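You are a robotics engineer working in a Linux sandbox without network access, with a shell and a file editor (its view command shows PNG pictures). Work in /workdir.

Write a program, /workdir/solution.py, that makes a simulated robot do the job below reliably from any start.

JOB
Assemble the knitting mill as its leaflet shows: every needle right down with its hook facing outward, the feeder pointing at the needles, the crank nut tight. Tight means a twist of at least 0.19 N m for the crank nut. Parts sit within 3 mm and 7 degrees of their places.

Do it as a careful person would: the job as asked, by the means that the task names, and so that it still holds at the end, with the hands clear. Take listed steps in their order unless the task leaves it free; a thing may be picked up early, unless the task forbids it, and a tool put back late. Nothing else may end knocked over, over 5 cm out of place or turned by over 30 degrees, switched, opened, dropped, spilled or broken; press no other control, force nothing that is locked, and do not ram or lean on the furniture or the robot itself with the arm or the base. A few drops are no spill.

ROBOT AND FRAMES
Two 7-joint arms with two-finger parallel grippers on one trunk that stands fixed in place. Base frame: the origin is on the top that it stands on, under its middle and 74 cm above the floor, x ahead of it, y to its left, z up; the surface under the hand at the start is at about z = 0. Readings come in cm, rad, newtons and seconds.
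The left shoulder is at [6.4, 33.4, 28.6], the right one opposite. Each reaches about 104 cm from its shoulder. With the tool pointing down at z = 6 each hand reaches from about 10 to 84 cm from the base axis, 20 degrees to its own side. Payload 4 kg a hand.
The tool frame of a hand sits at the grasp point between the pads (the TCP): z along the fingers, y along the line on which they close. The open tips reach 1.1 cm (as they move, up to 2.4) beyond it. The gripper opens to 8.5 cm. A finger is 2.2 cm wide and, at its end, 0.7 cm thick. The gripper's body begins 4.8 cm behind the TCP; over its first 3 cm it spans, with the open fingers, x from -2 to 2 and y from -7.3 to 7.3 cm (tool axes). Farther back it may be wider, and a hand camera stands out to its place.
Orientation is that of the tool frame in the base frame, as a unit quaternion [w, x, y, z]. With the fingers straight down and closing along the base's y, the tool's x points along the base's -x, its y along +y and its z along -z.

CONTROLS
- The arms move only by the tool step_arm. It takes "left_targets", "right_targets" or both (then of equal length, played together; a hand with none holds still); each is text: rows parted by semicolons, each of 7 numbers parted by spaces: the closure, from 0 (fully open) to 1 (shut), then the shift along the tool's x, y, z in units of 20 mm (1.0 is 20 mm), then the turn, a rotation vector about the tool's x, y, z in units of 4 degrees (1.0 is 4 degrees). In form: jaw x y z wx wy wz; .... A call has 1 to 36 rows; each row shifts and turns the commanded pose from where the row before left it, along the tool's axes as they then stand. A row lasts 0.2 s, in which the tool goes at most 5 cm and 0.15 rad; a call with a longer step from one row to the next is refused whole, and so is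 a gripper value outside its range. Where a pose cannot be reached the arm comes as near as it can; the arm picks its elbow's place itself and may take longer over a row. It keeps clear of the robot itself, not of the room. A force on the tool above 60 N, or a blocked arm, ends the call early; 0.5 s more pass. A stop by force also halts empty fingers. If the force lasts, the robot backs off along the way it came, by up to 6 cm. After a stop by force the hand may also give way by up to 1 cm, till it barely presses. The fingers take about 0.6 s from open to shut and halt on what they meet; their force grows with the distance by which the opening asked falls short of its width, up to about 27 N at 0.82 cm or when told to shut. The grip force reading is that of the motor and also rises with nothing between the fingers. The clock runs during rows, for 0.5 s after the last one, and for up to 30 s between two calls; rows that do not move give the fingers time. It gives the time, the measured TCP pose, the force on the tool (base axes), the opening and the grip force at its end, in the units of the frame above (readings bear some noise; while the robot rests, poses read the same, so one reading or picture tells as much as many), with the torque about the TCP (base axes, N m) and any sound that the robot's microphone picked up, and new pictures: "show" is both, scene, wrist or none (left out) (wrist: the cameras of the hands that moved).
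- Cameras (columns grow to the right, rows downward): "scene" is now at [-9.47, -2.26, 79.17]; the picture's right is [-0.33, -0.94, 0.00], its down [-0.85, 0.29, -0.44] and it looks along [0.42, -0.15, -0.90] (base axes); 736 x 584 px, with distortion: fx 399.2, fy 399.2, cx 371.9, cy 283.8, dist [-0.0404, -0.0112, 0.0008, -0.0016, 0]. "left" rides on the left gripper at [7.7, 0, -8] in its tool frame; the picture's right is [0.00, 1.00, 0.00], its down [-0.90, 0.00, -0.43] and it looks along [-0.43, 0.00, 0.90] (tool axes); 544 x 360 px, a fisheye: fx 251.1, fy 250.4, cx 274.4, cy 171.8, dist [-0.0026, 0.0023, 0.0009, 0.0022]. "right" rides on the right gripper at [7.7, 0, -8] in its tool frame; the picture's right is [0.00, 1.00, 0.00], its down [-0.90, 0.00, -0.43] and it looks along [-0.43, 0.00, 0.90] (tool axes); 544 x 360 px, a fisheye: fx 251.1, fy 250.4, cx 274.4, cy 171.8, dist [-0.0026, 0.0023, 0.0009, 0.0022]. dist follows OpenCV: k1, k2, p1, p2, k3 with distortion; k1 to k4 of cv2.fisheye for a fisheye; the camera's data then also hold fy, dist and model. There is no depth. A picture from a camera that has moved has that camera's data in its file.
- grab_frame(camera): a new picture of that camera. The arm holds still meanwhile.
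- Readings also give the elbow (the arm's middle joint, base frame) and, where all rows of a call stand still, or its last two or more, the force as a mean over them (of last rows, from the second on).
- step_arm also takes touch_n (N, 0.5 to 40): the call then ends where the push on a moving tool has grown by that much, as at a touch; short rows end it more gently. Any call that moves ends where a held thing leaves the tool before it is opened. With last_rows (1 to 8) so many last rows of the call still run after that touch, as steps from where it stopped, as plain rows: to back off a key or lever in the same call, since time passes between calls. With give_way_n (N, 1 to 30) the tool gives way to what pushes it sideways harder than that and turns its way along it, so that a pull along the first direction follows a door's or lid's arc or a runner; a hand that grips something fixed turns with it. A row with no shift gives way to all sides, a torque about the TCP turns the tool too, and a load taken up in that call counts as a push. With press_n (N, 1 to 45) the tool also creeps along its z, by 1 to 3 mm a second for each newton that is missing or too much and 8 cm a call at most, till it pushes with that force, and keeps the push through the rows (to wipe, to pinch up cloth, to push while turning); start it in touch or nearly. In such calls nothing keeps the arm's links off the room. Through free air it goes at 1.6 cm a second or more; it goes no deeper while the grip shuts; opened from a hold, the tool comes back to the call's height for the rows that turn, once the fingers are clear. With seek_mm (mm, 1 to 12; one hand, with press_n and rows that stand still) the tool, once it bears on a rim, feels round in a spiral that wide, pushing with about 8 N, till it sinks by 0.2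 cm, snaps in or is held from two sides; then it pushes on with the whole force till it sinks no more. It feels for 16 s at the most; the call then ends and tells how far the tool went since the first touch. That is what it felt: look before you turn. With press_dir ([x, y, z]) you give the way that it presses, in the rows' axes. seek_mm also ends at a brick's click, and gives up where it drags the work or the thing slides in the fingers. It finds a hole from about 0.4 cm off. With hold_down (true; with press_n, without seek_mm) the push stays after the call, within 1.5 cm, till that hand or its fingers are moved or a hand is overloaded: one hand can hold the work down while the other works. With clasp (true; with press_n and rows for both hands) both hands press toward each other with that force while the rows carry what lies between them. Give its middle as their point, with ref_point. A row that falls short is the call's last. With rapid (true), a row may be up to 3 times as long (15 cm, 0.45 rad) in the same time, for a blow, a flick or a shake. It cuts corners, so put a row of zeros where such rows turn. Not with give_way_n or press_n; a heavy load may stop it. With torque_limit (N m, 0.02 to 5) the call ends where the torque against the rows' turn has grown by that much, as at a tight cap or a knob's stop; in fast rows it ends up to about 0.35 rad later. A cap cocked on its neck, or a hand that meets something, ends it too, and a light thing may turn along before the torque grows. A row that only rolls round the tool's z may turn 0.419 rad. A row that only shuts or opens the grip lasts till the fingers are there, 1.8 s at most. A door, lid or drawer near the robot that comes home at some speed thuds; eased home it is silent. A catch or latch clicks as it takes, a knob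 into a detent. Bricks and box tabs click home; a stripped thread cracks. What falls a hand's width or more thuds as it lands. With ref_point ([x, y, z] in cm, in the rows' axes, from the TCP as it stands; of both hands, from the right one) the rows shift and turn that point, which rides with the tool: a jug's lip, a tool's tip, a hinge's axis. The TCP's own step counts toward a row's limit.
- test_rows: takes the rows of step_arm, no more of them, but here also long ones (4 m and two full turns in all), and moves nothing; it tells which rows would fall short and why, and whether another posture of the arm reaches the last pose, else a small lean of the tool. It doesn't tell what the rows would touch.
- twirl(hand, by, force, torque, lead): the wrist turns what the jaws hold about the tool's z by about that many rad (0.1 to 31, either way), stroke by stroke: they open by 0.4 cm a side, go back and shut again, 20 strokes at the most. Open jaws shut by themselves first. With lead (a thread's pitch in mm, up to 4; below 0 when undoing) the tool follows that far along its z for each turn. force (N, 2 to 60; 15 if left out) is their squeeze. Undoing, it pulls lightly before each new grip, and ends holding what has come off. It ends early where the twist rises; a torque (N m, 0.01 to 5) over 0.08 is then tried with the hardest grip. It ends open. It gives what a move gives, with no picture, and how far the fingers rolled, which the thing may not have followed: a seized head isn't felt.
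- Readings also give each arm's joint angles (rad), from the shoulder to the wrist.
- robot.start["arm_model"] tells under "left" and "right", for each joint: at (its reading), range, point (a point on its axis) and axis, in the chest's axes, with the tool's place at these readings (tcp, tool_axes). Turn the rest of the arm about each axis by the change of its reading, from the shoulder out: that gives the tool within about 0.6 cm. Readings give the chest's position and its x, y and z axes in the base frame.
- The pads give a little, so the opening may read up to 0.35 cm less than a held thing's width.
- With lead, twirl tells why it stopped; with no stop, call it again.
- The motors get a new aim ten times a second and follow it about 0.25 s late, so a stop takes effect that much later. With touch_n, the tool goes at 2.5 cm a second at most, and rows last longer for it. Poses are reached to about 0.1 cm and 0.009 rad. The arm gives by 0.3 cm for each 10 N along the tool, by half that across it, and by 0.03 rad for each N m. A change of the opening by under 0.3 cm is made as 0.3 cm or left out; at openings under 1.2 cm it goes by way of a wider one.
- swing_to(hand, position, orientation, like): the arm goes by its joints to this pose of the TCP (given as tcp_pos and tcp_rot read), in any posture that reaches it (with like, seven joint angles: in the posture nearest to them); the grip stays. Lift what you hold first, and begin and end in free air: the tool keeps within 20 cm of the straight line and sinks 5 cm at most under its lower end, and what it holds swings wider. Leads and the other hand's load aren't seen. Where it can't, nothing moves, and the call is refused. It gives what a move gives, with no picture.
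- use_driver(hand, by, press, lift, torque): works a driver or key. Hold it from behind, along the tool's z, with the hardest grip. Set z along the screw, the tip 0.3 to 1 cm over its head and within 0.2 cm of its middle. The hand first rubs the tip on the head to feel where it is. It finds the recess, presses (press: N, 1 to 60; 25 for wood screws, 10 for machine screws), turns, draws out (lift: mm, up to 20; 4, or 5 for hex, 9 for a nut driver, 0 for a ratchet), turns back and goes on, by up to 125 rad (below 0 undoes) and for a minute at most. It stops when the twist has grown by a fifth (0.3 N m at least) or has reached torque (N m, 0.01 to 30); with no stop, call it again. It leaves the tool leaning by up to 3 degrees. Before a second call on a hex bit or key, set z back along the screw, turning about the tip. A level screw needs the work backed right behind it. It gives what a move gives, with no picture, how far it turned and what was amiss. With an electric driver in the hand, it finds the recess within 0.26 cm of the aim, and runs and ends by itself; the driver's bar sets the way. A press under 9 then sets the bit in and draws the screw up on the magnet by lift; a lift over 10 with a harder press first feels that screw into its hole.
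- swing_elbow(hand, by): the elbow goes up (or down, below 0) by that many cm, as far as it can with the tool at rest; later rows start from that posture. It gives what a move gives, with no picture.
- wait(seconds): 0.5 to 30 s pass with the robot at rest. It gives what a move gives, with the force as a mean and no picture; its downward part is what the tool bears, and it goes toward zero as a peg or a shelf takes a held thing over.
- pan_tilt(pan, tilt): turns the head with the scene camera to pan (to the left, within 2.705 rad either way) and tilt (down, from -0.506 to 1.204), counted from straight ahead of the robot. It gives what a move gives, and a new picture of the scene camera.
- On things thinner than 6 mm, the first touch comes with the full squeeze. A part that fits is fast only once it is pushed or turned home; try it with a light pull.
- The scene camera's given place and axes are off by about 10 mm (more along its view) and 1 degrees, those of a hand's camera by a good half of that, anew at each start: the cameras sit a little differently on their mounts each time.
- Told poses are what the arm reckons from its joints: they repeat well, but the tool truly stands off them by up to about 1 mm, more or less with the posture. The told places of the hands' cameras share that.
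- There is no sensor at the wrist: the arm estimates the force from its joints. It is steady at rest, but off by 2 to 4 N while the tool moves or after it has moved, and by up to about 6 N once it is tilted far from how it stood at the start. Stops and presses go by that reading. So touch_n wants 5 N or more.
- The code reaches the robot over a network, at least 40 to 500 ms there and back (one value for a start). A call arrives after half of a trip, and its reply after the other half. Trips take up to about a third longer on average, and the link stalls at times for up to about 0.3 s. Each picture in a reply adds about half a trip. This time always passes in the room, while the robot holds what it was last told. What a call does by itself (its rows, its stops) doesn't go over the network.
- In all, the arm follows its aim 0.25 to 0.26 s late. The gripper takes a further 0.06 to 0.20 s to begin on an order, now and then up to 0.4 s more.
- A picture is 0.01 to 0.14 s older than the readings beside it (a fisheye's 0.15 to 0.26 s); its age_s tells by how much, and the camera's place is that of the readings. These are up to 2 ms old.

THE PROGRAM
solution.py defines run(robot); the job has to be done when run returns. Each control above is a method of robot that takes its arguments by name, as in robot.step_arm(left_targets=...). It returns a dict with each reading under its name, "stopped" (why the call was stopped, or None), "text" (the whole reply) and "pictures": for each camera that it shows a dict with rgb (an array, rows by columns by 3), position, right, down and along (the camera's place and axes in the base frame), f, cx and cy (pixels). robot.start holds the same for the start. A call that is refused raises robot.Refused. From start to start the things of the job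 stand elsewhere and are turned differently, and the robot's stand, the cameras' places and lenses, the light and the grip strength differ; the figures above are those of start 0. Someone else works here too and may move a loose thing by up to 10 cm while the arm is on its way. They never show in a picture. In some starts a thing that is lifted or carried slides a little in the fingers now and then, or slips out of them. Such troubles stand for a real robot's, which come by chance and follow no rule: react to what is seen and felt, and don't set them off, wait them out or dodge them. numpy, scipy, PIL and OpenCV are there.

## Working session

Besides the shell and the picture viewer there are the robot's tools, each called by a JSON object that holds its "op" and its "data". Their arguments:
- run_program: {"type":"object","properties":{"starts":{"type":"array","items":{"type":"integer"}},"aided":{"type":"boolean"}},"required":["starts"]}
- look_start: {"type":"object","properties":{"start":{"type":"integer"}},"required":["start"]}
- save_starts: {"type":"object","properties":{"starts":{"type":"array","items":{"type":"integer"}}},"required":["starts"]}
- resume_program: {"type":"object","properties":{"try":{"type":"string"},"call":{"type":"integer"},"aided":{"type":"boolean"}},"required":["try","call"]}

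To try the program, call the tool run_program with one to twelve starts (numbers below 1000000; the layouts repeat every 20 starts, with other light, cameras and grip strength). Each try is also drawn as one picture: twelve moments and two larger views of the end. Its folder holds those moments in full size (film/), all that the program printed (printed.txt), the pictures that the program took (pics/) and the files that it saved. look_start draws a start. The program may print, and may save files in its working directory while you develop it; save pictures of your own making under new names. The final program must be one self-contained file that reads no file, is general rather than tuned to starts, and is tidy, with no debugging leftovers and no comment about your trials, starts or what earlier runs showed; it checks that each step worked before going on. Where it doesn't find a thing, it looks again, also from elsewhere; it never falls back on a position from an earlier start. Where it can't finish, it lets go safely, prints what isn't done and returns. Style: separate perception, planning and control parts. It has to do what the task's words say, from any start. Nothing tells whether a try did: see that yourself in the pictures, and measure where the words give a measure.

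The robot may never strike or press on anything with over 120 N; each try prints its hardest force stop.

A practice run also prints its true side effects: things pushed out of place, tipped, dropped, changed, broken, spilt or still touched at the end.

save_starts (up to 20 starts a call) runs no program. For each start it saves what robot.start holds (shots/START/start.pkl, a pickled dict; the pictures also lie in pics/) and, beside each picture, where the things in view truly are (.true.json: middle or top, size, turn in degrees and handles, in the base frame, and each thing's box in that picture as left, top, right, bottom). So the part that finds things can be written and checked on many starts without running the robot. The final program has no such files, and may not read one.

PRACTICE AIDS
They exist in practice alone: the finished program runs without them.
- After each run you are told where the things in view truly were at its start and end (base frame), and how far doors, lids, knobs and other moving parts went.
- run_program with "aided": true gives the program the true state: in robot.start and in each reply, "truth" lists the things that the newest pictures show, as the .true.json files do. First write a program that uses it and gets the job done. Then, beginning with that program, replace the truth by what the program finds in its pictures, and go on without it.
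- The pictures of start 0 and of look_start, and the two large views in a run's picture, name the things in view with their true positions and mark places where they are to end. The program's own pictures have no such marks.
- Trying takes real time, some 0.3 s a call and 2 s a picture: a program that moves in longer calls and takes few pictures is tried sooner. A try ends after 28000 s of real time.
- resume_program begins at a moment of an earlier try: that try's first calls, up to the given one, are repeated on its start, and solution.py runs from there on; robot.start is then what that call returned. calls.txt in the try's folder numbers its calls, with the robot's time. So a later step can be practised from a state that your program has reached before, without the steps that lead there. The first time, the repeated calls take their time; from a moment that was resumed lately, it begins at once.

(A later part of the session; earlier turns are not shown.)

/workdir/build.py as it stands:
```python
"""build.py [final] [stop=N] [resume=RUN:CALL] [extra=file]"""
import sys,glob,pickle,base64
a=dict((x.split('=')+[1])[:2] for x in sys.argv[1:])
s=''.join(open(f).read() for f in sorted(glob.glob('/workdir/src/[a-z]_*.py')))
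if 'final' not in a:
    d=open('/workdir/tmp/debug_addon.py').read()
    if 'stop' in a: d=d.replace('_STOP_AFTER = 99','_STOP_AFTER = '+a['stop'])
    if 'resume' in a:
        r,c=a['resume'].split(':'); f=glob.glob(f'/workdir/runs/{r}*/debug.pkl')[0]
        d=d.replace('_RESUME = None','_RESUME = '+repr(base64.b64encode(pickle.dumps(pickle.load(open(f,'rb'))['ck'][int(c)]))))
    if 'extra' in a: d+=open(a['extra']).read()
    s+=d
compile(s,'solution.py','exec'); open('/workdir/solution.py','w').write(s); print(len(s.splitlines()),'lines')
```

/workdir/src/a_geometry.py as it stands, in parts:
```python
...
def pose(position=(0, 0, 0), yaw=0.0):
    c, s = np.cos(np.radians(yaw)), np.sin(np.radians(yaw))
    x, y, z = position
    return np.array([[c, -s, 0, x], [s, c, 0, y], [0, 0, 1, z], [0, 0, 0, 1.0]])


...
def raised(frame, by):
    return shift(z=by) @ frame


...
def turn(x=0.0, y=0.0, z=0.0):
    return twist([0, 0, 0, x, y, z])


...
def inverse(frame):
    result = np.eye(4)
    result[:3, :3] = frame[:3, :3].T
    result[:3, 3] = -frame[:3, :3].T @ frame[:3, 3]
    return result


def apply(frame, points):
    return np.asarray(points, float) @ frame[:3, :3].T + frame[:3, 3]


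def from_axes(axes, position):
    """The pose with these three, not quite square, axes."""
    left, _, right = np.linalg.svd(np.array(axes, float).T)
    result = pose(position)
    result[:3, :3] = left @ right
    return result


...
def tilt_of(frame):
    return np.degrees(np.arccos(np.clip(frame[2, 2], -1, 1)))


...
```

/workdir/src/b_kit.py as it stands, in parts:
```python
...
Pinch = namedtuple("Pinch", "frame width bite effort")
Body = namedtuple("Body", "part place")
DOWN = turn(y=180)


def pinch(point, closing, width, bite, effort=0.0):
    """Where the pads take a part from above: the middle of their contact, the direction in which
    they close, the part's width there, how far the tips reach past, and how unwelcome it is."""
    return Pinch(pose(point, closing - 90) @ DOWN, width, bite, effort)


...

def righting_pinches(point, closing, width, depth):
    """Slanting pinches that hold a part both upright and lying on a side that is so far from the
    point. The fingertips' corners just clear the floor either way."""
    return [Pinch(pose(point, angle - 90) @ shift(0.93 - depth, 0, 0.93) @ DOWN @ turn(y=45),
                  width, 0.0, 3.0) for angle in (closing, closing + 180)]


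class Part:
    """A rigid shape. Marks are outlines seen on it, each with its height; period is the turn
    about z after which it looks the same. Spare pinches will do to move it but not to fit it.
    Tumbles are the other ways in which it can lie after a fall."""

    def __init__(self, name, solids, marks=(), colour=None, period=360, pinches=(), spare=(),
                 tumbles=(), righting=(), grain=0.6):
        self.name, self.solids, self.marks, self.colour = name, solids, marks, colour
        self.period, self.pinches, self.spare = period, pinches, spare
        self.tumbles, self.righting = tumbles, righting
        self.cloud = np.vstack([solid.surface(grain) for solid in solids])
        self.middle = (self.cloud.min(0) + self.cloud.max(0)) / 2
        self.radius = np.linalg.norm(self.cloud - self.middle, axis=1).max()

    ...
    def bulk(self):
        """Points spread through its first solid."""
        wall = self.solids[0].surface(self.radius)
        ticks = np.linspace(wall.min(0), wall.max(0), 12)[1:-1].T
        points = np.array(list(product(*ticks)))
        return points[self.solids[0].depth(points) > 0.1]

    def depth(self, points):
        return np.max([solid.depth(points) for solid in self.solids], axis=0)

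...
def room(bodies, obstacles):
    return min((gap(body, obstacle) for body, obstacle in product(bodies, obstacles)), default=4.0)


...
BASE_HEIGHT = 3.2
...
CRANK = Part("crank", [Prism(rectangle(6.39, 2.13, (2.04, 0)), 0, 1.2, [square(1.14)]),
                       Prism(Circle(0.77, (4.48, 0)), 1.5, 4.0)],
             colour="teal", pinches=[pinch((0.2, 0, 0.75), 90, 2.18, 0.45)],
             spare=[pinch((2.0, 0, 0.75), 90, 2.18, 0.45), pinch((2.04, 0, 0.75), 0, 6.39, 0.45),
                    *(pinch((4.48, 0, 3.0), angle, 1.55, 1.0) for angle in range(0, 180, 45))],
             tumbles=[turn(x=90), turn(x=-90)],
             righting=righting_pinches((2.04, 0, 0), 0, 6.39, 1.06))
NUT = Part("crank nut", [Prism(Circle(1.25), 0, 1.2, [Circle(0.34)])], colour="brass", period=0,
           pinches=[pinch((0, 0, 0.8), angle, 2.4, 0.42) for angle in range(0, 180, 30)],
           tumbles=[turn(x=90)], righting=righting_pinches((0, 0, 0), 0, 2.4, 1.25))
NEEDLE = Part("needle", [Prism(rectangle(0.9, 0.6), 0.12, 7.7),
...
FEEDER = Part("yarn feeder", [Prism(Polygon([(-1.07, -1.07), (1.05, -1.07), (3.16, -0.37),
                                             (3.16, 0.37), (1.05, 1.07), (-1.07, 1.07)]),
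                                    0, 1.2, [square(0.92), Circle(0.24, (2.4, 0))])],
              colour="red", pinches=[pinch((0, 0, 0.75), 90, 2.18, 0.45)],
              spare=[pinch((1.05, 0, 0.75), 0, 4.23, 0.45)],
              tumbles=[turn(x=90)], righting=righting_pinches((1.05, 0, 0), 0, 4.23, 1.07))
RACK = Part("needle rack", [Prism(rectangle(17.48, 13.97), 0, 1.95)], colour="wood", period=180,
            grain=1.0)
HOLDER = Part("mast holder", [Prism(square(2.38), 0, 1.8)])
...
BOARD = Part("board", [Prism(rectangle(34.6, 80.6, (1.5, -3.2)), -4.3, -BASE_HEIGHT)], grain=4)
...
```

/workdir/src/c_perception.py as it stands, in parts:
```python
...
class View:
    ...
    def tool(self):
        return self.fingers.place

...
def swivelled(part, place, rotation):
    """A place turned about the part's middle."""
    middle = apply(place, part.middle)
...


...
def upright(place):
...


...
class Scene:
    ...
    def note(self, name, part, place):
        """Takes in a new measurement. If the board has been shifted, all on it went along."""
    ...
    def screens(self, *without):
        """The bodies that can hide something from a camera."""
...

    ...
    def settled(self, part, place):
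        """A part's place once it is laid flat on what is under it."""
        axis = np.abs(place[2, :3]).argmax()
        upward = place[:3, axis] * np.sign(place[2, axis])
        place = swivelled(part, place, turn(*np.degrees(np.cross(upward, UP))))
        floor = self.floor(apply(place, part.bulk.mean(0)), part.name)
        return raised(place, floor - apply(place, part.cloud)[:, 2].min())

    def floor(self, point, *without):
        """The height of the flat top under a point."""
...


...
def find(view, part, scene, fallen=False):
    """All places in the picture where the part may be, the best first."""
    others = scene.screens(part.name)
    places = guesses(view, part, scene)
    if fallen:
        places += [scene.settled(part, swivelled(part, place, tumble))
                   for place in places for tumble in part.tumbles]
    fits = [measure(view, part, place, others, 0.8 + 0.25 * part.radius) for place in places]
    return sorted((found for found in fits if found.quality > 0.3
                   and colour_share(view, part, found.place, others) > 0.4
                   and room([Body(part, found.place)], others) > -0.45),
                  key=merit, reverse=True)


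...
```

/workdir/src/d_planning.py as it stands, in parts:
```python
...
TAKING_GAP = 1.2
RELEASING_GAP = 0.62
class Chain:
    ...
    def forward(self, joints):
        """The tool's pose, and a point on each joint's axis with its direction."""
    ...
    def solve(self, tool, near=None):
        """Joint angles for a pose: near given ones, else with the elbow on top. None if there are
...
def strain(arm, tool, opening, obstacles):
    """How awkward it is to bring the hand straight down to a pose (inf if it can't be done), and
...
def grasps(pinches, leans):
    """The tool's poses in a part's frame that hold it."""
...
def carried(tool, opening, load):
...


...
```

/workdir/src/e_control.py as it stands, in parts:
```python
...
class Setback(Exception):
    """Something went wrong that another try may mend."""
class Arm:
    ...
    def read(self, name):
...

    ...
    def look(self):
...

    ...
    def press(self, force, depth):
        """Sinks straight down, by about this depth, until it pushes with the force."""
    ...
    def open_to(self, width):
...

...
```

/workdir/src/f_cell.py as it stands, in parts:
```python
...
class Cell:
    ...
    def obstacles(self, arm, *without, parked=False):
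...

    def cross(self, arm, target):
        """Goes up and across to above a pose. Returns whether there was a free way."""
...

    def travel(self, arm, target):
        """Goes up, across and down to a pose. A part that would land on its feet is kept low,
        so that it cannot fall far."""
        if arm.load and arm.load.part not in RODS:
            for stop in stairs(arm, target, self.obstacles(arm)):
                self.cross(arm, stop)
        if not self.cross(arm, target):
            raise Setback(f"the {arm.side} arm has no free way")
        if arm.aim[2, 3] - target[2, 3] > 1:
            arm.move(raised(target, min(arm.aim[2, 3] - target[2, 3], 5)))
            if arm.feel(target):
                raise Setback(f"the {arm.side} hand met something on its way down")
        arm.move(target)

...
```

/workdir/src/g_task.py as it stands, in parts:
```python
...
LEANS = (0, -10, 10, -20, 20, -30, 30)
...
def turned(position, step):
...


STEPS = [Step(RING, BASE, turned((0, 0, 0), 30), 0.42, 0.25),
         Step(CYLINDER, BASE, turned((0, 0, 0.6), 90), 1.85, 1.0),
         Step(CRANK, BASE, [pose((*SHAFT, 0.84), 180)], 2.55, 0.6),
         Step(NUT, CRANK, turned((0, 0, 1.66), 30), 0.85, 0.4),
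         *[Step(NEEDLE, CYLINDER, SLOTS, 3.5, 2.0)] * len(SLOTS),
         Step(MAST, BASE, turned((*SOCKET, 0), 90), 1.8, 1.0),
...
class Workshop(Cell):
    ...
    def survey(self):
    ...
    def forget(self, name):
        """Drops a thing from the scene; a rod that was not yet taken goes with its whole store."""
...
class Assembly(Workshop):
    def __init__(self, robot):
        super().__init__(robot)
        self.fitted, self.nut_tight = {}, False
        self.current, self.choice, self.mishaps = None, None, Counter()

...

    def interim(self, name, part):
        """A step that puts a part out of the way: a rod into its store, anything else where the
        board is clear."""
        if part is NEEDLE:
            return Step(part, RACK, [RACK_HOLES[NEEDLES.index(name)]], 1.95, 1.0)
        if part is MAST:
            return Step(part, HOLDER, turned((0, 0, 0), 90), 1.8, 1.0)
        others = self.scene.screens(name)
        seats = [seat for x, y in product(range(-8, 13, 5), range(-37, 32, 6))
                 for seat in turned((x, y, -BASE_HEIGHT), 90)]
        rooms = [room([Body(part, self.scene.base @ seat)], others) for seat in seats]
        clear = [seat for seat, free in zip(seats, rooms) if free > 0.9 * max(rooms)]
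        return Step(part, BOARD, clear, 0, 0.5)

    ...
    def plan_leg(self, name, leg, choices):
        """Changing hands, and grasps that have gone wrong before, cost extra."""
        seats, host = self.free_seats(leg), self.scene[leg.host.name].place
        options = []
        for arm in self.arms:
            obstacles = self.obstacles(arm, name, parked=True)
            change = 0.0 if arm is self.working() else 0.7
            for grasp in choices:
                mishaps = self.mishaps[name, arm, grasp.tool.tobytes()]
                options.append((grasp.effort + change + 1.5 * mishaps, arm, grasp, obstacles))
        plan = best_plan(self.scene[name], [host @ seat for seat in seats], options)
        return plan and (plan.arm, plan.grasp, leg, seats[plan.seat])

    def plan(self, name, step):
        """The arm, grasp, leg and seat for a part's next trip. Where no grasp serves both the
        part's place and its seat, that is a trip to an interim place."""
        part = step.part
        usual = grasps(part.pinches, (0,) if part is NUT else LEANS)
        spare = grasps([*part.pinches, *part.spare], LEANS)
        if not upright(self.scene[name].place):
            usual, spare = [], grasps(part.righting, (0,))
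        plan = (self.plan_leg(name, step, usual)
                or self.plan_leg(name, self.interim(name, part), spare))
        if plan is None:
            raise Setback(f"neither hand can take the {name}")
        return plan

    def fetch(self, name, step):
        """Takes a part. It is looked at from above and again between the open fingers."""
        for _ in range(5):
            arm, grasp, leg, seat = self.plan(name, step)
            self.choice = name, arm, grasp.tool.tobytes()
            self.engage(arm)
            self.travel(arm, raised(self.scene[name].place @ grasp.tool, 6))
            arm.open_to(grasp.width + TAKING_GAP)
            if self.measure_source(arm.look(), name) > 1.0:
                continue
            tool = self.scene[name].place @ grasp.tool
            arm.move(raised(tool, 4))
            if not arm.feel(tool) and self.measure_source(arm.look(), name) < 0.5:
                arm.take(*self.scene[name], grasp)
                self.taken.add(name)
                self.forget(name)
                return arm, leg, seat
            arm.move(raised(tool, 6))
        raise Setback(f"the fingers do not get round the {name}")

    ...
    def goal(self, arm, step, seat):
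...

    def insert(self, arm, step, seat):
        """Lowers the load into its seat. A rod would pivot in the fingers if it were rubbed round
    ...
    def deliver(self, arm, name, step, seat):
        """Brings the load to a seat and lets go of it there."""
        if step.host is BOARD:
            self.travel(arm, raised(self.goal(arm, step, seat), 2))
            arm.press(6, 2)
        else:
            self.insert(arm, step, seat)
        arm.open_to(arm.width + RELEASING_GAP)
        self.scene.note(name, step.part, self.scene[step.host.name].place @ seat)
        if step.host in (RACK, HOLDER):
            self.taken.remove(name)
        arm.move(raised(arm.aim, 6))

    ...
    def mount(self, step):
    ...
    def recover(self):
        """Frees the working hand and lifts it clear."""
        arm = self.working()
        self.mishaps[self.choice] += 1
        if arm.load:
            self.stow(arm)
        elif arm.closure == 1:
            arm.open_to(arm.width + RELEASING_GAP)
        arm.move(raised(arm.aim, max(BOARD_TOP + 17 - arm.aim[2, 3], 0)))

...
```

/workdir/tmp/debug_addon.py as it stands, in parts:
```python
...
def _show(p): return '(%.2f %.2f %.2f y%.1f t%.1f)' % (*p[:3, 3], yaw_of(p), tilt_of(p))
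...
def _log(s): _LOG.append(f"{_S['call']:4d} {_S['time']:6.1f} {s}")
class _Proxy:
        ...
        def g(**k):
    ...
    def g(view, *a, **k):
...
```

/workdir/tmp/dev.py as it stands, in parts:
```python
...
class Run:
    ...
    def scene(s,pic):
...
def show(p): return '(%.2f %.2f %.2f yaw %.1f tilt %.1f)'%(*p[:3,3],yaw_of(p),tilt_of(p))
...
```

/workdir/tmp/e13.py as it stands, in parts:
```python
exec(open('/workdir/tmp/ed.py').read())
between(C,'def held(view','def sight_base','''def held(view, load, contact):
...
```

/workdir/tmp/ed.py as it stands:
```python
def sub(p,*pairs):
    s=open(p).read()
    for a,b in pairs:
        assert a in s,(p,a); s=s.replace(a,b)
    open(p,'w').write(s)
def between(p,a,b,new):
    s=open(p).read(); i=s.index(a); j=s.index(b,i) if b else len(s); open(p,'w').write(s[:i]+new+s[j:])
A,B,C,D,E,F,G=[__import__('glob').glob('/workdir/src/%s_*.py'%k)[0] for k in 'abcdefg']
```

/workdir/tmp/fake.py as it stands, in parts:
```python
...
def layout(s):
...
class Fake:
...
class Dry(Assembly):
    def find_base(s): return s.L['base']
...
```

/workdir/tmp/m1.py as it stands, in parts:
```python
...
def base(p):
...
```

```bash
cd /workdir && cat > tmp/x_mess.py <<'E'

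STEPS[:] = STEPS[:5] + STEPS[-2:]
_FAULT = {'needle', 'feeder mast', 'crank'}
_ins = Assembly.insert
def _i(s, arm, step, seat):
    if step.part.name in _FAULT and step.host not in (RACK, HOLDER):
        _FAULT.discard(step.part.name)
        s.travel(arm, raised(s.goal(arm, step, seat), step.entry + 2))
        raise Setback('injected')
    return _ins(s, arm, step, seat)
Assembly.insert = _i
_bd = Assembly.build
def _mess(s):
    for part in (CRANK, NUT, FEEDER):
        name = s.current = part.name; base = s.scene.base
        leg = s.interim(name, part)
        leg = leg._replace(seats=[inverse(base) @ s.scene.settled(part, swivelled(part, base @ x, (base @ x) @ turn(x=90) @ inverse(base @ x) @ pose((0,0,0)) * [1,1,1,0] + np.diag([0,0,0,1]))) for x in leg.seats])
        s.plan = lambda n, st: s.plan_leg(n, st, grasps(part.righting, (0,)))
        try:
            p = s.plan(name, leg); _log(f'MESS {name} {p and _show(base @ p[3])}')
            if p is None: continue
            arm, leg, seat = s.fetch(name, leg); s.deliver(arm, name, leg, seat); arm.look()
        except Setback: s.recover()
        finally: del s.plan
        s.forget(name)
    _bd(s)
Assembly.build = _mess
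E
python build.py resume=022_start168:64 extra=tmp/x_mess.py
```

```text
1944 lines
```

{"op": "resume_program", "data": {"try": "runs/022_start168", "call": 64}}

```text
start 168: the program ran to its end; ended at 707 s after 166 calls; force stops 0; side effects: none; picture: runs/024_start168/film.png
truly, at the start (base frame, cm): cam ring middle [41.5, 30.1, 2.4], turned -90.0 degrees; needle cylinder middle [23.1, 33.4, 3.9], turned 68.0 degrees; mill needle middle [21.5, -14.9, 5.0], turned -90.0 degrees; mill needle middle [21.5, -19.9, 5.0], turned -90.0 degrees; mill needle middle [21.5, -24.9, 5.0], turned -90.0 degrees; mill needle middle [26.0, -14.9, 5.0], turned -90.0 degrees; mill needle middle [26.0, -19.9, 5.0], turned -90.0 degrees; mill needle middle [26.0, -24.9, 5.0], turned -90.0 degrees; mill needle middle [30.5, -14.9, 5.0], turned -90.0 degrees; mill needle middle [30.5, -19.9, 5.0], turned -90.0 degrees; mill needle middle [30.5, -24.9, 5.0], turned -90.0 degrees; mill needle middle [35.0, -14.9, 5.0], turned -90.0 degrees; mill needle middle [35.0, -19.9, 5.0], turned -90.0 degrees; mill needle middle [35.0, -24.9, 5.0], turned -90.0 degrees; feeder mast middle [46.0, 11.6, 6.0], turned -90.0 degrees; yarn feeder middle [46.0, 3.6, 1.7], turned -90.0 degrees
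truly, at the end (base frame, cm): cam ring middle [32.0, 8.6, 5.6], turned -150.0 degrees; needle cylinder middle [32.0, 8.6, 7.7], turned 0.0 degrees; mill needle middle [21.5, -14.9, 5.0], turned -90.0 degrees; mill needle middle [21.5, -19.9, 5.0], turned -90.0 degrees; mill needle middle [32.0, 3.8, 10.9], turned -90.0 degrees; mill needle middle [26.0, -14.9, 5.0], turned -90.0 degrees; mill needle middle [26.0, -19.9, 5.0], turned -90.0 degrees; mill needle middle [26.0, -24.9, 5.0], turned -90.0 degrees; mill needle middle [30.5, -14.9, 5.0], turned -90.0 degrees; mill needle middle [30.5, -19.9, 5.0], turned -90.0 degrees; mill needle middle [30.5, -24.9, 5.0], turned -90.0 degrees; mill needle middle [35.0, -14.9, 5.0], turned -90.0 degrees; mill needle middle [35.0, -19.9, 5.0], turned -90.0 degrees; mill needle middle [35.0, -24.9, 5.0], turned -90.0 degrees; feeder mast middle [32.0, 17.8, 9.2], turned 0.0 degrees; yarn feeder middle [32.0, 16.7, 13.4], turned -89.0 degrees
Trying again: injected.
Trying again: injected.
Trying again: injected.
The knitting mill is assembled.
 230  706.9 END wall 713s cpu 21s fitted 7 setbacks 3
```

```bash
cd /workdir; W=140 ./lg 024 64 150 | grep -v "track\|held"
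```

```text
64 MESS crank None
64 MESS crank nut None
64 MESS yarn feeder None
64 == CHECKPOINT step 2 crank
64 plan crank left w2.18 lean0 at [46.6 -3.9 3.8] cam[.2 -1.0] to base [0 -13] seat180
67 refit p18 crank q0.81 n146 (46.64 -3.63 1.10 y-80.0 t0.0) d[.04 .04 0 0 0 -.30]
70 refit p19 crank q0.55 n223 (46.63 -3.61 1.11 y-79.8 t0.0) d[-.01 .01 .01 0 0 .26]
70 find p19 crank q0.42 n86 (44.46 -3.46 .78 y9.7 t0.0)  2.9s
70 refit p19 crank q0.40 n93 (44.42 -3.72 1.10 y7.4 t0.0) d[-.05 -.26 .32 0 0 -2.26]
75 SETBACK injected
75 == CHECKPOINT recover
84 == CHECKPOINT step 2 crank
84 plan crank left w2.18 lean0 at [39.1 25.6 3.8] cam[-1.0 -.0] to base [0 -13] seat180
87 refit p20 crank q0.87 n135 (38.97 25.61 1.10 y0.4 t0.0) d[.06 -.02 0 0 0 .30]
90 refit p21 crank q0.59 n142 (38.91 25.60 1.10 y0.9 t0.0) d[-.06 0 0 0 0 .50]
90 find p21 crank q0.68 n148 (38.75 25.60 1.29 y0.6 t0.0)  4.0s
90 refit p21 crank q0.59 n142 (38.91 25.60 1.10 y0.9 t0.0) d[.16 .01 -.19 0 0 .29]
103 fit p23 crank q0.85 n130 (32.01 -4.21 5.27 y-179.6 t1.1) d[0 0 .12 -1.04 -.29 .51]
103 == CHECKPOINT step 3 crank nut
103 plan crank nut right w2.4 lean0 at [45.9 -17.7 3.9] cam[-.0 -1.0] to crank [0 0] seat-150 1.5s
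107 refit p24 crank nut q0.98 n53 (45.77 -17.01 1.10 y0.1 t0.0) d[-.11 .72 0 0 0 .09]
110 refit p25 crank nut q0.76 n83 (45.72 -16.88 1.10 y-.1 t0.0) d[-.06 .13 0 0 0 -.22]
123 fit p27 crank nut q0.96 n47 (31.83 -4.08 6.94 y31.1 t1.6) d[-.01 .09 .14 1.06 1.22 0]
136 == CHECKPOINT step 4 needle
136 plan needle 1 right w0.6 lean20 at [21.4 -24.4 8.7] cam[.0 .9] to cyl [4 -2] seat-30
139 fit p28 needle q0.89 n36 (21.52 -24.98 1.10 y-90.1 t0.1) d[0 .01 0 -.02 -.09 0]
142 fit p29 needle q0.88 n42 (21.51 -24.97 1.10 y-90.3 t0.0) d[.01 0 0 0 -.04 -.02]
145 SETBACK injected
145 == CHECKPOINT recover
```

View /workdir/runs/024_start168/film.png

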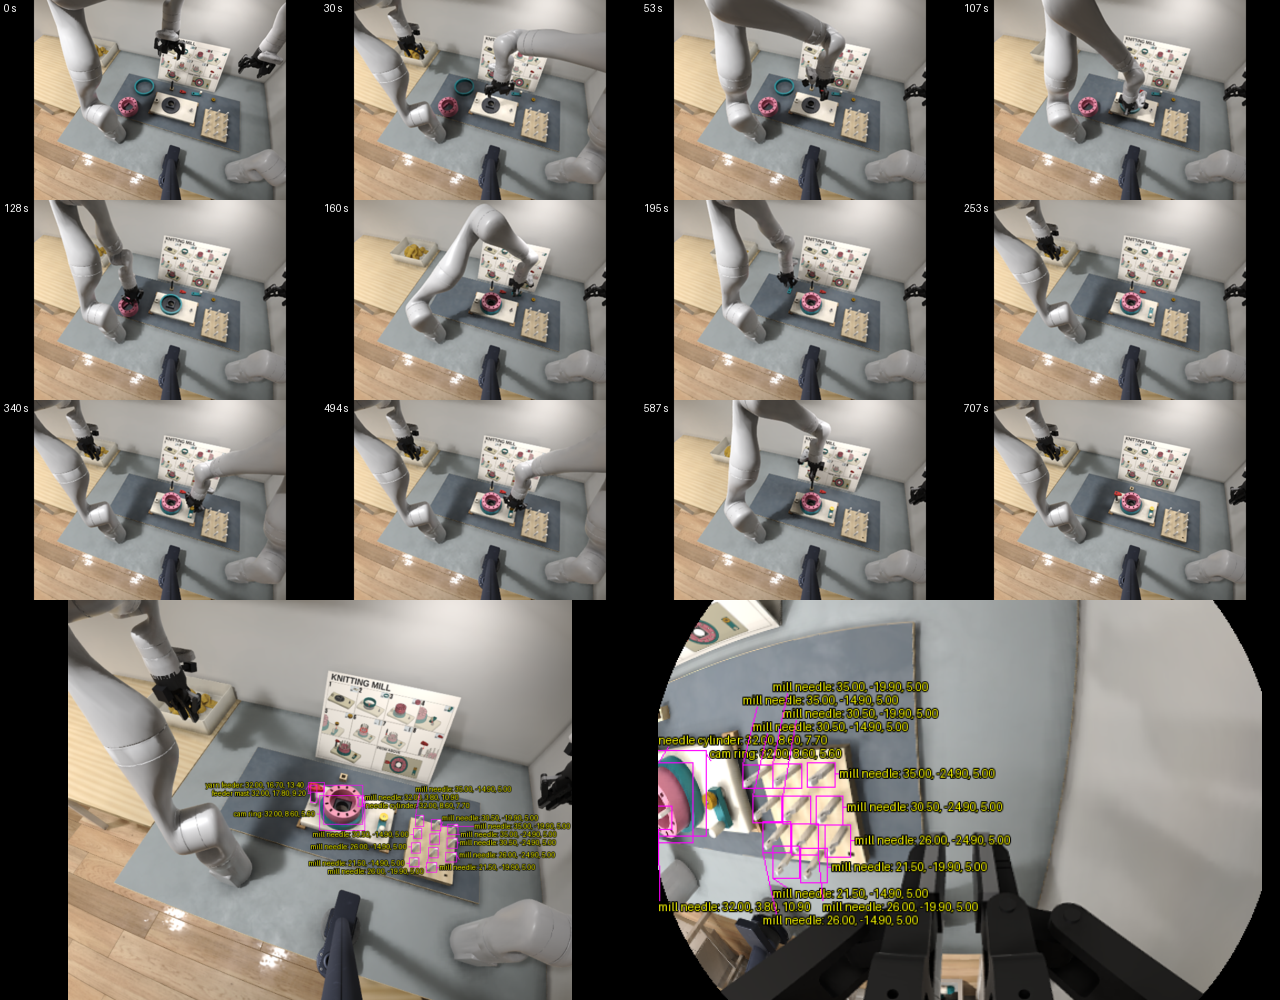

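```bash
cd /workdir && cat tmp/fake.py | head -70
```

```text
exec(open('/workdir/tmp/dev.py').read())
import os
def layout(s):
    f=f'/workdir/tmp/layout{s}.pkl'
    if os.path.exists(f): return pickle.load(open(f,'rb'))
    T=truth(s); v=load_view(f'shots/{s}/pics/000_scene.png'); sc=Scene(); sc.base=find(v,BASE,sc)[0].place
    base=pose(T['disc']); fix=base@inverse(sc.base); L={'base':base}
    for p in (RING,CYLINDER,CRANK,NUT,FEEDER):
        r=find(v,p,sc)
        if p.name in T: c=T[p.name]['centre']; yaw=yaw_of(r[0].place) if r else 0; x=pose(c[:2]+[1.1],yaw)@shift(*(-p.middle*[1,1,0]))
        else: x=fix@r[0].place; x=pose([*x[:2,3],1.1],yaw_of(x))
        L[p.name]=x
    L[RACK.name]=base@shift(-3.8,-28.5,-3.2); L[HOLDER.name]=base@shift(13.9,3,-3.2)
    pickle.dump(L,open(f,'wb')); return L
class Fake:
    class Refused(Exception): pass
    def __init__(s,n):
        s.start=pickle.load(open(f'/workdir/shots/{n}/start.pkl','rb')); s.r=dict(s.start); s.t=0; s.notes=[]
        ch=from_axes(s.start['chest axes'],s.start['chest position']); s.ch={h:Chain(s.start['arm_model'][h],ch) for h in ('left','right')}
        s.q={h:np.array(s.start[h+'_joint angles']) for h in s.ch}; s.cmd={h:s.ch[h].forward(s.q[h])[0] for h in s.ch}
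    trace=[]
    def reply(s,h):
        s.trace.append('(%.0f %.0f %.1f)'%tuple(s.cmd[h][:3,3]))
        s.r=dict(s.r); s.r[h+'_tcp_pos']=s.cmd[h][:3,3]; s.r[h+'_tcp_rot']=np.roll(Rotation.from_matrix(s.cmd[h][:3,:3]).as_quat(),1); s.r[h+'_joint angles']=s.q[h]; s.r['stopped']=None; s.r[h+'_force']=[0,0,10]; s.t+=.8; return s.r
    def step_arm(s,**k):
        h='left' if 'left_targets' in k else 'right'
        if 'press_n' in k: s.cmd[h]=raised(s.cmd[h],-s.sink); s.t+=3
        for row in k[h+'_targets'].split(';'):
            v=np.array(row.split(),float); s.cmd[h]=s.cmd[h]@twist(np.r_[v[1:4]*2,v[4:]*4]); s.t+=max(.2,np.linalg.norm(v[1:4])*2/2.5 if 'touch_n' in k else 0)
            q=s.ch[h].solve(s.cmd[h],s.q[h])
            if q is None: s.notes.append(f'rows at limit {h} {show(s.cmd[h])} {s.q[h]}')
            else: s.q[h]=q
        s.r[h+'_opening']=float(np.interp(v[0],CLOSURES[::-1],OPENINGS[::-1])) if v[0]<1 else s.width
        return s.reply(h)
    def swing_to(s,hand,position,orientation,like):
        s.t+=max(2,np.abs(np.array(like)-s.q[hand]).max()/.3); s.q[hand]=np.array(like); s.cmd[hand]=pose(position); s.cmd[hand][:3,:3]=Rotation.from_quat(np.roll(orientation,-1)).as_matrix(); return s.reply(hand)
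    def swing_elbow(s,hand,by):
        c=s.ch[hand]; q=s.q[hand]; z0=c.forward(q)[1][3,2]
        for _ in range(300):
            f,p,a=c.forward(q); n=np.linalg.svd(np.c_[np.cross(a,f[:3,3]-p),30*a].T)[2][-1]
            q=c.solve(s.cmd[hand],max((q+.02*n,q-.02*n),key=lambda x:c.forward(x)[1][3,2]))
            if q is None: break
            s.q[hand]=q
            if c.forward(q)[1][3,2]>z0+by: break
        return s.reply(hand)
class Dry(Assembly):
    def find_base(s): return s.L['base']
    def calibrate(s,arm):
        c=circuit(arm,apply(s.scene.base,BASE.middle),24,s.obstacles(arm)); assert len(c)==3
        for t in c: s.travel(arm,t)
        return []
    def spot(s,view,p,name):
        s.register(name,p,s.L[p.name]); return True
    def deliver(s,arm,*a):
        s.robot.sink=2; s.robot.trace=[]; t=s.robot.t; super().deliver(arm,*a)
        if 'V' in os.environ: print(a[0],f'{s.robot.t-t:.0f}s',' '.join(s.robot.trace))
    def measure_source(s,v,n): return 0
    def sight(s,arm,step,seat): s.robot.sink=step.entry+.8; return s.goal(arm,step,seat)
    def tighten(s): s.robot.t+=150
    def inspect(s,*a): pass
    def plan(s,name,step):
        r=super().plan(name,step); s.robot.width=r[1].width
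        s.out.append(f'{r[0].side[0]}{180-tilt_of(s.scene[name].place@r[1].tool):.0f}'+('e' if r[1].width==.9 else '')+('' if r[2] is step else '*')); return r
Arm.look=lambda s: None
if __name__=='__main__':
  for n in map(int,sys.argv[1:]):
    f=Fake(n); j=Dry(f); j.L=layout(n); j.out=[]; t=time.time()
    try: j.build(); j.retire(); res='ok'
    except Setback as e: res='FAIL '+str(e)
    print(n,res,' '.join(j.out),f'sim {f.t:.0f}s cpu {time.time()-t:.0f}s',len(f.notes),f.notes[:1],flush=True)
```

```bash
cd /workdir && cat > tmp/t41.py <<'E'
import sys; sys.argv=['x']
exec(open('/workdir/tmp/fake.py').read().split("if __name__")[0])
f=Fake(8); j=Dry(f); j.L=layout(8); j.out=[]
j.scene.base=j.find_base(); j.survey()
for st in STEPS[:2]: j.mount(st)
rng=np.random.default_rng(1)
for part,step in ((NUT,STEPS[3]),(CRANK,STEPS[2]),(FEEDER,STEPS[-1])):
    keep=j.scene[part.name]; out=[]
    while len(out)<14:
        xy=rng.uniform([-6,-26],[17,25]); yaw=rng.uniform(0,360)
        p=j.scene.settled(part,j.scene.base@pose((*xy,0),yaw)@part.tumbles[0])
        free=room([Body(part,p)],j.scene.screens(part.name))
        if free<0.5: continue
        j.scene.note(part.name,part,p); t=time.time()
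        gs=grasps(part.righting,(0,))
        src=[strain(a,p@g.tool,g.width+TAKING_GAP,j.obstacles(a,parked=True))[0]<np.inf for a in j.arms for g in gs]
        r=j.plan_leg(part.name,j.interim(part.name,part),gs)
        out.append('(%.0f %.0f f%.0f %s %s %.0fs)'%(*xy,free,''.join('01'[int(x)] for x in src),'ok' if r else 'NO',time.time()-t))
    print(part.name,' '.join(out)); j.scene.note(part.name,*keep)
    print([ (180-tilt_of(p@g.tool)).round() for g in gs])
E
python tmp/t41.py
```

```text
crank nut (6 22 f4 00000000 NO 0s) (16 -10 f1 00000000 NO 0s) (2 14 f2 00010000 ok 0s) (4 -19 f1 00000000 NO 0s) (16 11 f4 00010000 ok 0s) (0 -18 f2 00000000 NO 0s) (-3 16 f3 00000000 NO 0s) (12 -16 f2 00000000 NO 0s) (14 19 f4 00010000 ok 0s) (11 17 f4 00000000 NO 0s) (13 19 f4 00000000 NO 0s) (13 -23 f4 00000000 NO 0s) (11 7 f1 00010000 ok 0s) (17 -14 f1 00000000 NO 0s)
[np.float64(135.0), np.float64(135.0), np.float64(45.0), np.float64(45.0)]
crank (16 14 f3 00000000 NO 0s) (6 14 f1 00000000 NO 0s) (-1 24 f4 00000000 NO 0s) (5 24 f4 00000000 NO 0s) (17 -13 f1 00010001 ok 1s) (1 14 f2 00000000 NO 0s) (-4 23 f4 00000000 NO 0s) (7 -18 f1 00000000 NO 0s) (10 -12 f1 00000000 NO 0s) (16 15 f1 00000001 NO 0s) (13 22 f2 00000000 NO 0s) (14 -10 f1 00000000 NO 0s) (13 -23 f1 00000000 NO 0s) (16 12 f3 00000000 NO 0s)
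[np.float64(135.0), np.float64(135.0), np.float64(45.0), np.float64(45.0)]
yarn feeder (14 -5 f3 00000000 NO 0s) (13 14 f3 00000000 NO 0s) (9 22 f4 00010000 ok 0s) (11 -23 f1 00000000 NO 0s) (16 -3 f2 00000000 NO 0s) (16 7 f1 00000000 NO 0s) (-3 24 f4 00000000 NO 0s) (11 -20 f2 00000000 NO 0s) (13 -17 f1 00000000 NO 0s) (-1 14 f1 00000000 NO 0s) (13 21 f4 00000000 NO 0s) (10 16 f4 00010000 ok 0s) (16 15 f2 00000000 NO 0s) (17 -5 f2 00000000 NO 0s)
[np.float64(135.0), np.float64(135.0), np.float64(45.0), np.float64(45.0)]
```

```bash
cd /workdir && cat > tmp/e14.py <<'E'
exec(open('/workdir/tmp/ed.py').read())
between(B,'def righting_pinches','class Part','''def end_pinches(point, length):
    """Pinches on the two ends of a part that has fallen on either of its sides."""
    return [Pinch(pose(point) @ side @ turn(z=-90) @ DOWN, length, 0.7, 0.0) for side in SIDES]


''')
sub(B,('''DOWN = turn(y=180)
''','''DOWN = turn(y=180)
SIDES = (turn(x=90), turn(x=-90))
'''),
('''Spare pinches will do to move it but not to fit it.
    Tumbles are the other ways in which it can lie after a fall."""''','''Spare pinches will do to move it but not to fit it;
    righting ones are for standing it up again."""'''),
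('''                 tumbles=(), righting=(), grain=0.6):''','''                 righting=(), grain=0.6):'''),
('''        self.period, self.pinches, self.spare = period, pinches, spare
        self.tumbles, self.righting = tumbles, righting
''','''        self.period, self.pinches, self.spare, self.righting = period, pinches, spare, righting
'''),
('''             tumbles=[turn(x=90), turn(x=-90)],
             righting=righting_pinches((2.04, 0, 0), 0, 6.39, 1.06))''','''             righting=end_pinches((2.04, 0, 0.6), 6.39))'''),
('''tumbles=[turn(x=90)], righting=righting_pinches((0, 0, 0), 0, 2.4, 1.25))''','''righting=end_pinches((0, 0, 0.6), 2.4))'''),
('''tumbles=[turn(x=90)], righting=righting_pinches((1.05, 0, 0), 0, 4.23, 1.07))''','''righting=end_pinches((1.05, 0, 0.6), 4.23))'''))
sub(C,('''    if fallen:
        places += [scene.settled(part, swivelled(part, place, tumble))
                   for place in places for tumble in part.tumbles]''','''    if fallen and part.righting:
        places += [scene.settled(part, swivelled(part, place, side))
                   for place in places for side in SIDES]'''),
('''        floor = self.floor(apply(place, part.bulk.mean(0)), part.name)
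        return raised(place, floor - apply(place, part.cloud)[:, 2].min())
''','''        return part.resting(place, self.floor(apply(place, part.bulk.mean(0)), part.name))
'''))
sub(B,('''    def depth(self, points):
        return np.max([solid.depth''','''    def resting(self, place, floor):
        """The place moved up or down until the part just touches a floor."""
        return raised(place, floor - apply(place, self.cloud)[:, 2].min())

    def depth(self, points):
        return np.max([solid.depth'''))
sub(G,('''    def interim(self, name, part):
        """A step that puts a part out of the way: a rod into its store, anything else where the
        board is clear."""''','''    def interim(self, name, part, tips=(0,)):
        """A step that puts a part out of the way: a rod into its store, anything else where the
        board is clear. If it is let go there a little tipped, it sinks onto its feet."""'''),
('''        seats = [seat for x, y in product(range(-8, 13, 5), range(-37, 32, 6))
                 for seat in turned((x, y, -BASE_HEIGHT), 90)]
''','''        seats = [part.resting(seat @ turn(x=tip), -BASE_HEIGHT)
                 for x, y, tip in product(range(-8, 13, 5), range(-37, 32, 6), tips)
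                 for seat in turned((x, y, 0), 90)]
'''),
('''        usual = grasps(part.pinches, (0,) if part is NUT else LEANS)
        spare = grasps([*part.pinches, *part.spare], LEANS)
        if not upright(self.scene[name].place):
            usual, spare = [], grasps(part.righting, (0,))
        plan = (self.plan_leg(name, step, usual)
                or self.plan_leg(name, self.interim(name, part), spare))
''','''        if upright(self.scene[name].place):
            usual = grasps(part.pinches, (0,) if part is NUT else LEANS)
            spare = grasps([*part.pinches, *part.spare], LEANS)
            plan = (self.plan_leg(name, step, usual)
                    or self.plan_leg(name, self.interim(name, part), spare))
        else:
            leg = self.interim(name, part, tips=(30, -30))
            plan = self.plan_leg(name, leg, grasps(part.righting, LEANS))
'''),
('''        if step.host is BOARD:
            self.travel(arm, raised(self.goal(arm, step, seat), 2))
            arm.press(6, 2)
        else:
            self.insert(arm, step, seat)
        arm.open_to(arm.width + RELEASING_GAP)
        self.scene.note(name, step.part, self.scene[step.host.name].place @ seat)
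''','''        if step.host is BOARD:
            self.travel(arm, raised(self.goal(arm, step, seat), 2))
            arm.press(6, 2)
            place = self.scene.settled(step.part, self.scene.base @ seat)
        else:
            self.insert(arm, step, seat)
            place = self.scene[step.host.name].place @ seat
        arm.open_to(arm.width + RELEASING_GAP)
        self.scene.note(name, step.part, place)
'''))
sub('/workdir/tmp/t41.py',('part.tumbles[0]','SIDES[rng.integers(2)]'),('grasps(part.righting,(0,))','grasps(part.righting,LEANS)'),('j.interim(part.name,part)','j.interim(part.name,part,(30,-30))'),
("''.join('01'[int(x)] for x in src),'ok' if r else 'NO'","sum(src),'ok%.0f'%(180-tilt_of(p@r[1].tool)) if r else 'NO'"),("    print([ (180-tilt_of(p@g.tool)).round() for g in gs])\n",""))
E
python tmp/e14.py && python tmp/t41.py
```

```text
crank nut (6 22 f4 18 NO 7s) (11 2 f2 0 NO 1s) (-2 23 f4 11 ok30 4s) (8 14 f1 2 ok30 2s) (15 -24 f4 24 ok20 7s) (13 9 f3 1 ok20 1s) (14 18 f4 20 ok20 5s) (11 17 f4 18 ok20 5s) (9 15 f2 14 NO 6s) (8 -25 f1 0 NO 1s) (15 16 f4 18 ok20 4s) (-0 13 f1 0 NO 1s) (13 -23 f4 9 ok20 4s) (12 14 f3 16 ok20 6s)
crank (15 9 f1 8 NO 3s) (6 14 f1 0 NO 1s) (-1 17 f4 16 ok20 4s) (-1 24 f4 10 ok20 4s) (-1 20 f4 15 ok20 5s) (17 -13 f1 8 ok20 3s) (8 18 f1 0 NO 1s) (1 14 f2 0 NO 1s) (-4 23 f4 10 ok20 4s) (16 -18 f2 28 ok20 7s) (-6 16 f2 7 NO 3s) (-4 23 f4 11 ok20 4s) (9 22 f4 16 ok20 6s) (7 23 f4 18 ok20 4s)
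yarn feeder (16 7 f1 12 ok20 3s) (17 -26 f1 13 NO 5s) (9 -24 f2 14 ok20 6s) (11 -20 f2 11 NO 4s) (0 21 f4 13 ok20 4s) (-5 16 f1 2 ok30 1s) (15 8 f2 3 NO 2s) (4 -20 f1 14 ok20 5s) (10 16 f4 18 ok20 4s) (13 24 f4 9 ok20 3s) (3 24 f4 16 ok30 5s) (13 -2 f1 0 NO 1s) (1 22 f4 20 ok20 4s) (11 18 f4 20 ok20 4s)
```

```bash
cd /workdir && cat > tmp/x_mess.py <<'E'

STEPS[:] = STEPS[:5] + STEPS[-2:]
_bd = Assembly.build
def _mess(s):
    for part, pt, w in ((CRANK, (2.04, 0, .75), 6.39), (NUT, (0, 0, .75), 2.4), (FEEDER, (1.05, 0, .75), 4.23)):
        name = s.current = part.name
        for rnd in range(2):
            gs = grasps([pinch(pt, 0, w, 0.68)], (-30, 30, -35, 35, -40, 40))
            s.plan = lambda n, st: (s.plan_leg(n, s.interim(n, part, (78, -78)), gs) or s.plan_leg(n, s.interim(n, part), grasps([*part.pinches, *part.spare], LEANS)))
            try:
                arm, leg, seat = s.fetch(name, None); _log(f'MESS {name} {_show(s.scene.base @ seat)}'); s.deliver(arm, name, leg, seat); arm.look()
            except Setback: s.recover()
            finally: del s.plan
            if name not in s.scene.things or not upright(s.scene[name].place): break
    for part in (CRANK, NUT, FEEDER): s.forget(part.name)
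    _bd(s)
Assembly.build = _mess
E
python build.py resume=022_start168:64 extra=tmp/x_mess.py; cat > tmp/t42.py <<'E'
import sys; sys.argv=['x']
exec(open('/workdir/tmp/fake.py').read().split("if __name__")[0])
f=Fake(8); s=Dry(f); s.L=layout(8); s.out=[]
s.scene.base=s.find_base(); s.survey()
for st in STEPS[:2]: s.mount(st)
_log=print; _show=show
exec(open('/workdir/tmp/x_mess.py').read().replace("    for part in (CRANK, NUT, FEEDER): s.forget(part.name)\n","").replace("s.fetch(name, None)","(setattr(f,'width',s.plan(name,None)[1].width),s.fetch(name,None))[1]"))
_mess(s); print(s.out,f.notes[:2])
E
python tmp/t42.py
```

```text
1939 lines
MESS crank (24.10 37.60 2.14 yaw 0.0 tilt 78.0)
MESS crank nut (44.10 -28.40 2.28 yaw 0.0 tilt 78.0)
MESS yarn feeder (44.10 -22.40 1.10 yaw 180.0 tilt 0.0)
MESS yarn feeder (44.10 -22.40 2.15 yaw 180.0 tilt 78.0)
Trying again: the left arm has no free way.
Trying again: the left arm has no free way.
Trying again: the left arm has no free way.Traceback (most recent call last):
  File "/workdir/tmp/t42.py", line 8, in <module>
    _mess(s); print(s.out,f.notes[:2])
    ~~~~~^^^
  File "<string>", line 15, in _mess
  File "/workdir/src/g_task.py", line 411, in build
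    self.persist(self.mount, step)
    ~~~~~~~~~~~~^^^^^^^^^^^^^^^^^^
  File "/workdir/src/g_task.py", line 401, in persist
    return action(*arguments)
  File "/workdir/src/g_task.py", line 346, in mount
    arm, leg, seat = self.fetch(name, step)
                     ~~~~~~~~~~^^^^^^^^^^^^
  File "/workdir/src/g_task.py", line 258, in fetch
    self.travel(arm, raised(self.scene[name].place @ grasp.tool, 6))
    ~~~~~~~~~~~^^^^^^^^^^^^^^^^^^^^^^^^^^^^^^^^^^^^^^^^^^^^^^^^^^^^^
  File "/workdir/src/f_cell.py", line 47, in travel
    raise Setback(f"the {arm.side} arm has no free way")
Setback: the left arm has no free way
```

```bash
cd /workdir && cat > tmp/t43.py <<'E'
src=open('/workdir/tmp/t42.py').read()
pre,post=src.split("_mess(s); ")
exec(pre)
_cr=crossing
def crossing(arm,target,obstacles):
    r=_cr(arm,target,obstacles)
    if r is None:
        print('from',show(arm.aim),arm.joints,'\n to',show(target))
        for h in (0,15,21,30):
            ends=[raised(e,max(e[2,3],h)-e[2,3]) for e in (arm.aim,target)]
            a,b=arm.chain.solve(ends[0],arm.joints),arm.chain.solve(ends[1])
            if a is None or b is None: print(h,a,b); continue
            o=obstacles.things+obstacles.zones
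            R=np.array([[room(carried(arm.chain.forward(q)[0],arm.opening,arm.load),[x]) for x in o] for q in np.linspace(a,b,21)])
            i,k=np.unravel_index(R.argmin(),R.shape); print(h,b,i,o[k].part.name,R.min().round(2))
        raise SystemExit
    return r
_mess(s)
E
python tmp/t43.py
```

```text
MESS crank (24.10 37.60 2.14 yaw 0.0 tilt 78.0)
MESS crank nut (44.10 -28.40 2.28 yaw 0.0 tilt 78.0)
MESS yarn feeder (44.10 -22.40 1.10 yaw 180.0 tilt 0.0)
MESS yarn feeder (44.10 -22.40 2.15 yaw 180.0 tilt 78.0)
from (38.10 57.60 25.30 yaw 0.0 tilt 180.0) [-0.66  0.28  0.    1.71  0.    1.15  0.66] 
 to (21.55 -25.11 14.60 yaw 90.0 tilt 170.0)
0 [1.33 0.97 0.   0.83 0.04 1.51 0.24] 9 leaflet -0.45
15 [1.33 0.97 0.   0.82 0.04 1.52 0.24] 9 leaflet -0.38
21 [1.33 0.94 0.   0.69 0.04 1.68 0.24] 10 leaflet 0.72
30 [-0.66  0.24  0.    1.6  -0.    1.3   0.66] None
```

```bash
cd /workdir && cat > tmp/e15.py <<'E'
exec(open('/workdir/tmp/ed.py').read())
sub(F,('''    def travel(self, arm, target):''','''    def detour(self, arm, target):
        """Crosses by way of a stop above the base, which keeps a long swing off the leaflet."""
        above = apply(self.scene.base, (0, 0, 20))
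        stops = [from_axes(tool[:3, :3].T, above) for tool in (target, arm.aim)]
        return any(self.cross(arm, stop) and self.cross(arm, target) for stop in stops)

    def travel(self, arm, target):'''),
('''        if not self.cross(arm, target):
            raise''','''        if not (self.cross(arm, target) or self.detour(arm, target)):
            raise'''))
sub(G,('''        self.current, self.choice, self.mishaps = None, None, Counter()''','''        self.current, self.choice, self.mishaps = None, [], Counter()'''),
('''"""Changing hands, and grasps that have gone wrong before, cost extra."""''','''"""Changing hands costs extra, and so do a hand and a grasp that have gone wrong before."""'''),
('''                mishaps = self.mishaps[name, arm, grasp.tool.tobytes()]
                options.append((grasp.effort + change + 1.5 * mishaps, arm, grasp, obstacles))
''','''                mishaps = self.mishaps[name, arm] + self.mishaps[name, arm, grasp.tool.tobytes()]
                options.append((grasp.effort + change + mishaps, arm, grasp, obstacles))
'''),
('''            self.choice = name, arm, grasp.tool.tobytes()''','''            self.choice = [(name, arm), (name, arm, grasp.tool.tobytes())]'''),
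('''        self.mishaps[self.choice] += 1''','''        self.mishaps.update(self.choice)'''))
E
python tmp/e15.py && python tmp/t42.py && python build.py resume=022_start168:64 extra=tmp/x_mess.py
```

```text
MESS crank (24.10 37.60 2.14 yaw 0.0 tilt 78.0)
MESS crank nut (44.10 -28.40 2.28 yaw 0.0 tilt 78.0)
MESS yarn feeder (44.10 -22.40 1.10 yaw 180.0 tilt 0.0)
MESS yarn feeder (44.10 -22.40 2.15 yaw 180.0 tilt 78.0)
['l0', 'l10', 'l0', 'r0', 'l10', 'l0', 'l0'] []
1945 lines
```

{"op": "resume_program", "data": {"try": "runs/022_start168", "call": 64}}

```text
start 168: the program ran to its end; ended at 900 s after 263 calls; force stops 0; side effects: none; picture: runs/025_start168/film.png
truly, at the start (base frame, cm): cam ring middle [41.5, 30.1, 2.4], turned -90.0 degrees; needle cylinder middle [23.1, 33.4, 3.9], turned 68.0 degrees; mill needle middle [21.5, -14.9, 5.0], turned -90.0 degrees; mill needle middle [21.5, -19.9, 5.0], turned -90.0 degrees; mill needle middle [21.5, -24.9, 5.0], turned -90.0 degrees; mill needle middle [26.0, -14.9, 5.0], turned -90.0 degrees; mill needle middle [26.0, -19.9, 5.0], turned -90.0 degrees; mill needle middle [26.0, -24.9, 5.0], turned -90.0 degrees; mill needle middle [30.5, -14.9, 5.0], turned -90.0 degrees; mill needle middle [30.5, -19.9, 5.0], turned -90.0 degrees; mill needle middle [30.5, -24.9, 5.0], turned -90.0 degrees; mill needle middle [35.0, -14.9, 5.0], turned -90.0 degrees; mill needle middle [35.0, -19.9, 5.0], turned -90.0 degrees; mill needle middle [35.0, -24.9, 5.0], turned -90.0 degrees; feeder mast middle [46.0, 11.6, 6.0], turned -90.0 degrees; yarn feeder middle [46.0, 3.6, 1.7], turned -90.0 degrees
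truly, at the end (base frame, cm): cam ring middle [32.0, 8.6, 5.6], turned -150.0 degrees; needle cylinder middle [32.0, 8.6, 7.7], turned 0.0 degrees; mill needle middle [21.5, -14.9, 5.0], turned -90.0 degrees; mill needle middle [21.5, -19.9, 5.0], turned -90.0 degrees; mill needle middle [29.6, 4.5, 10.9], turned -120.0 degrees; mill needle middle [26.0, -14.9, 5.0], turned -90.0 degrees; mill needle middle [26.0, -19.9, 5.0], turned -90.0 degrees; mill needle middle [26.0, -24.9, 5.0], turned -90.0 degrees; mill needle middle [30.5, -14.9, 5.0], turned -90.0 degrees; mill needle middle [30.5, -19.9, 5.0], turned -90.0 degrees; mill needle middle [30.5, -24.9, 5.0], turned -90.0 degrees; mill needle middle [35.0, -14.9, 5.0], turned -90.0 degrees; mill needle middle [35.0, -19.9, 5.0], turned -90.0 degrees; mill needle middle [35.0, -24.9, 5.0], turned -90.0 degrees; feeder mast middle [32.0, 17.6, 9.2], turned -90.0 degrees; yarn feeder middle [32.0, 16.5, 13.4], turned -91.0 degrees
The knitting mill is assembled.
 327  900.2 END wall 919s cpu 67s fitted 7 setbacks 0
```

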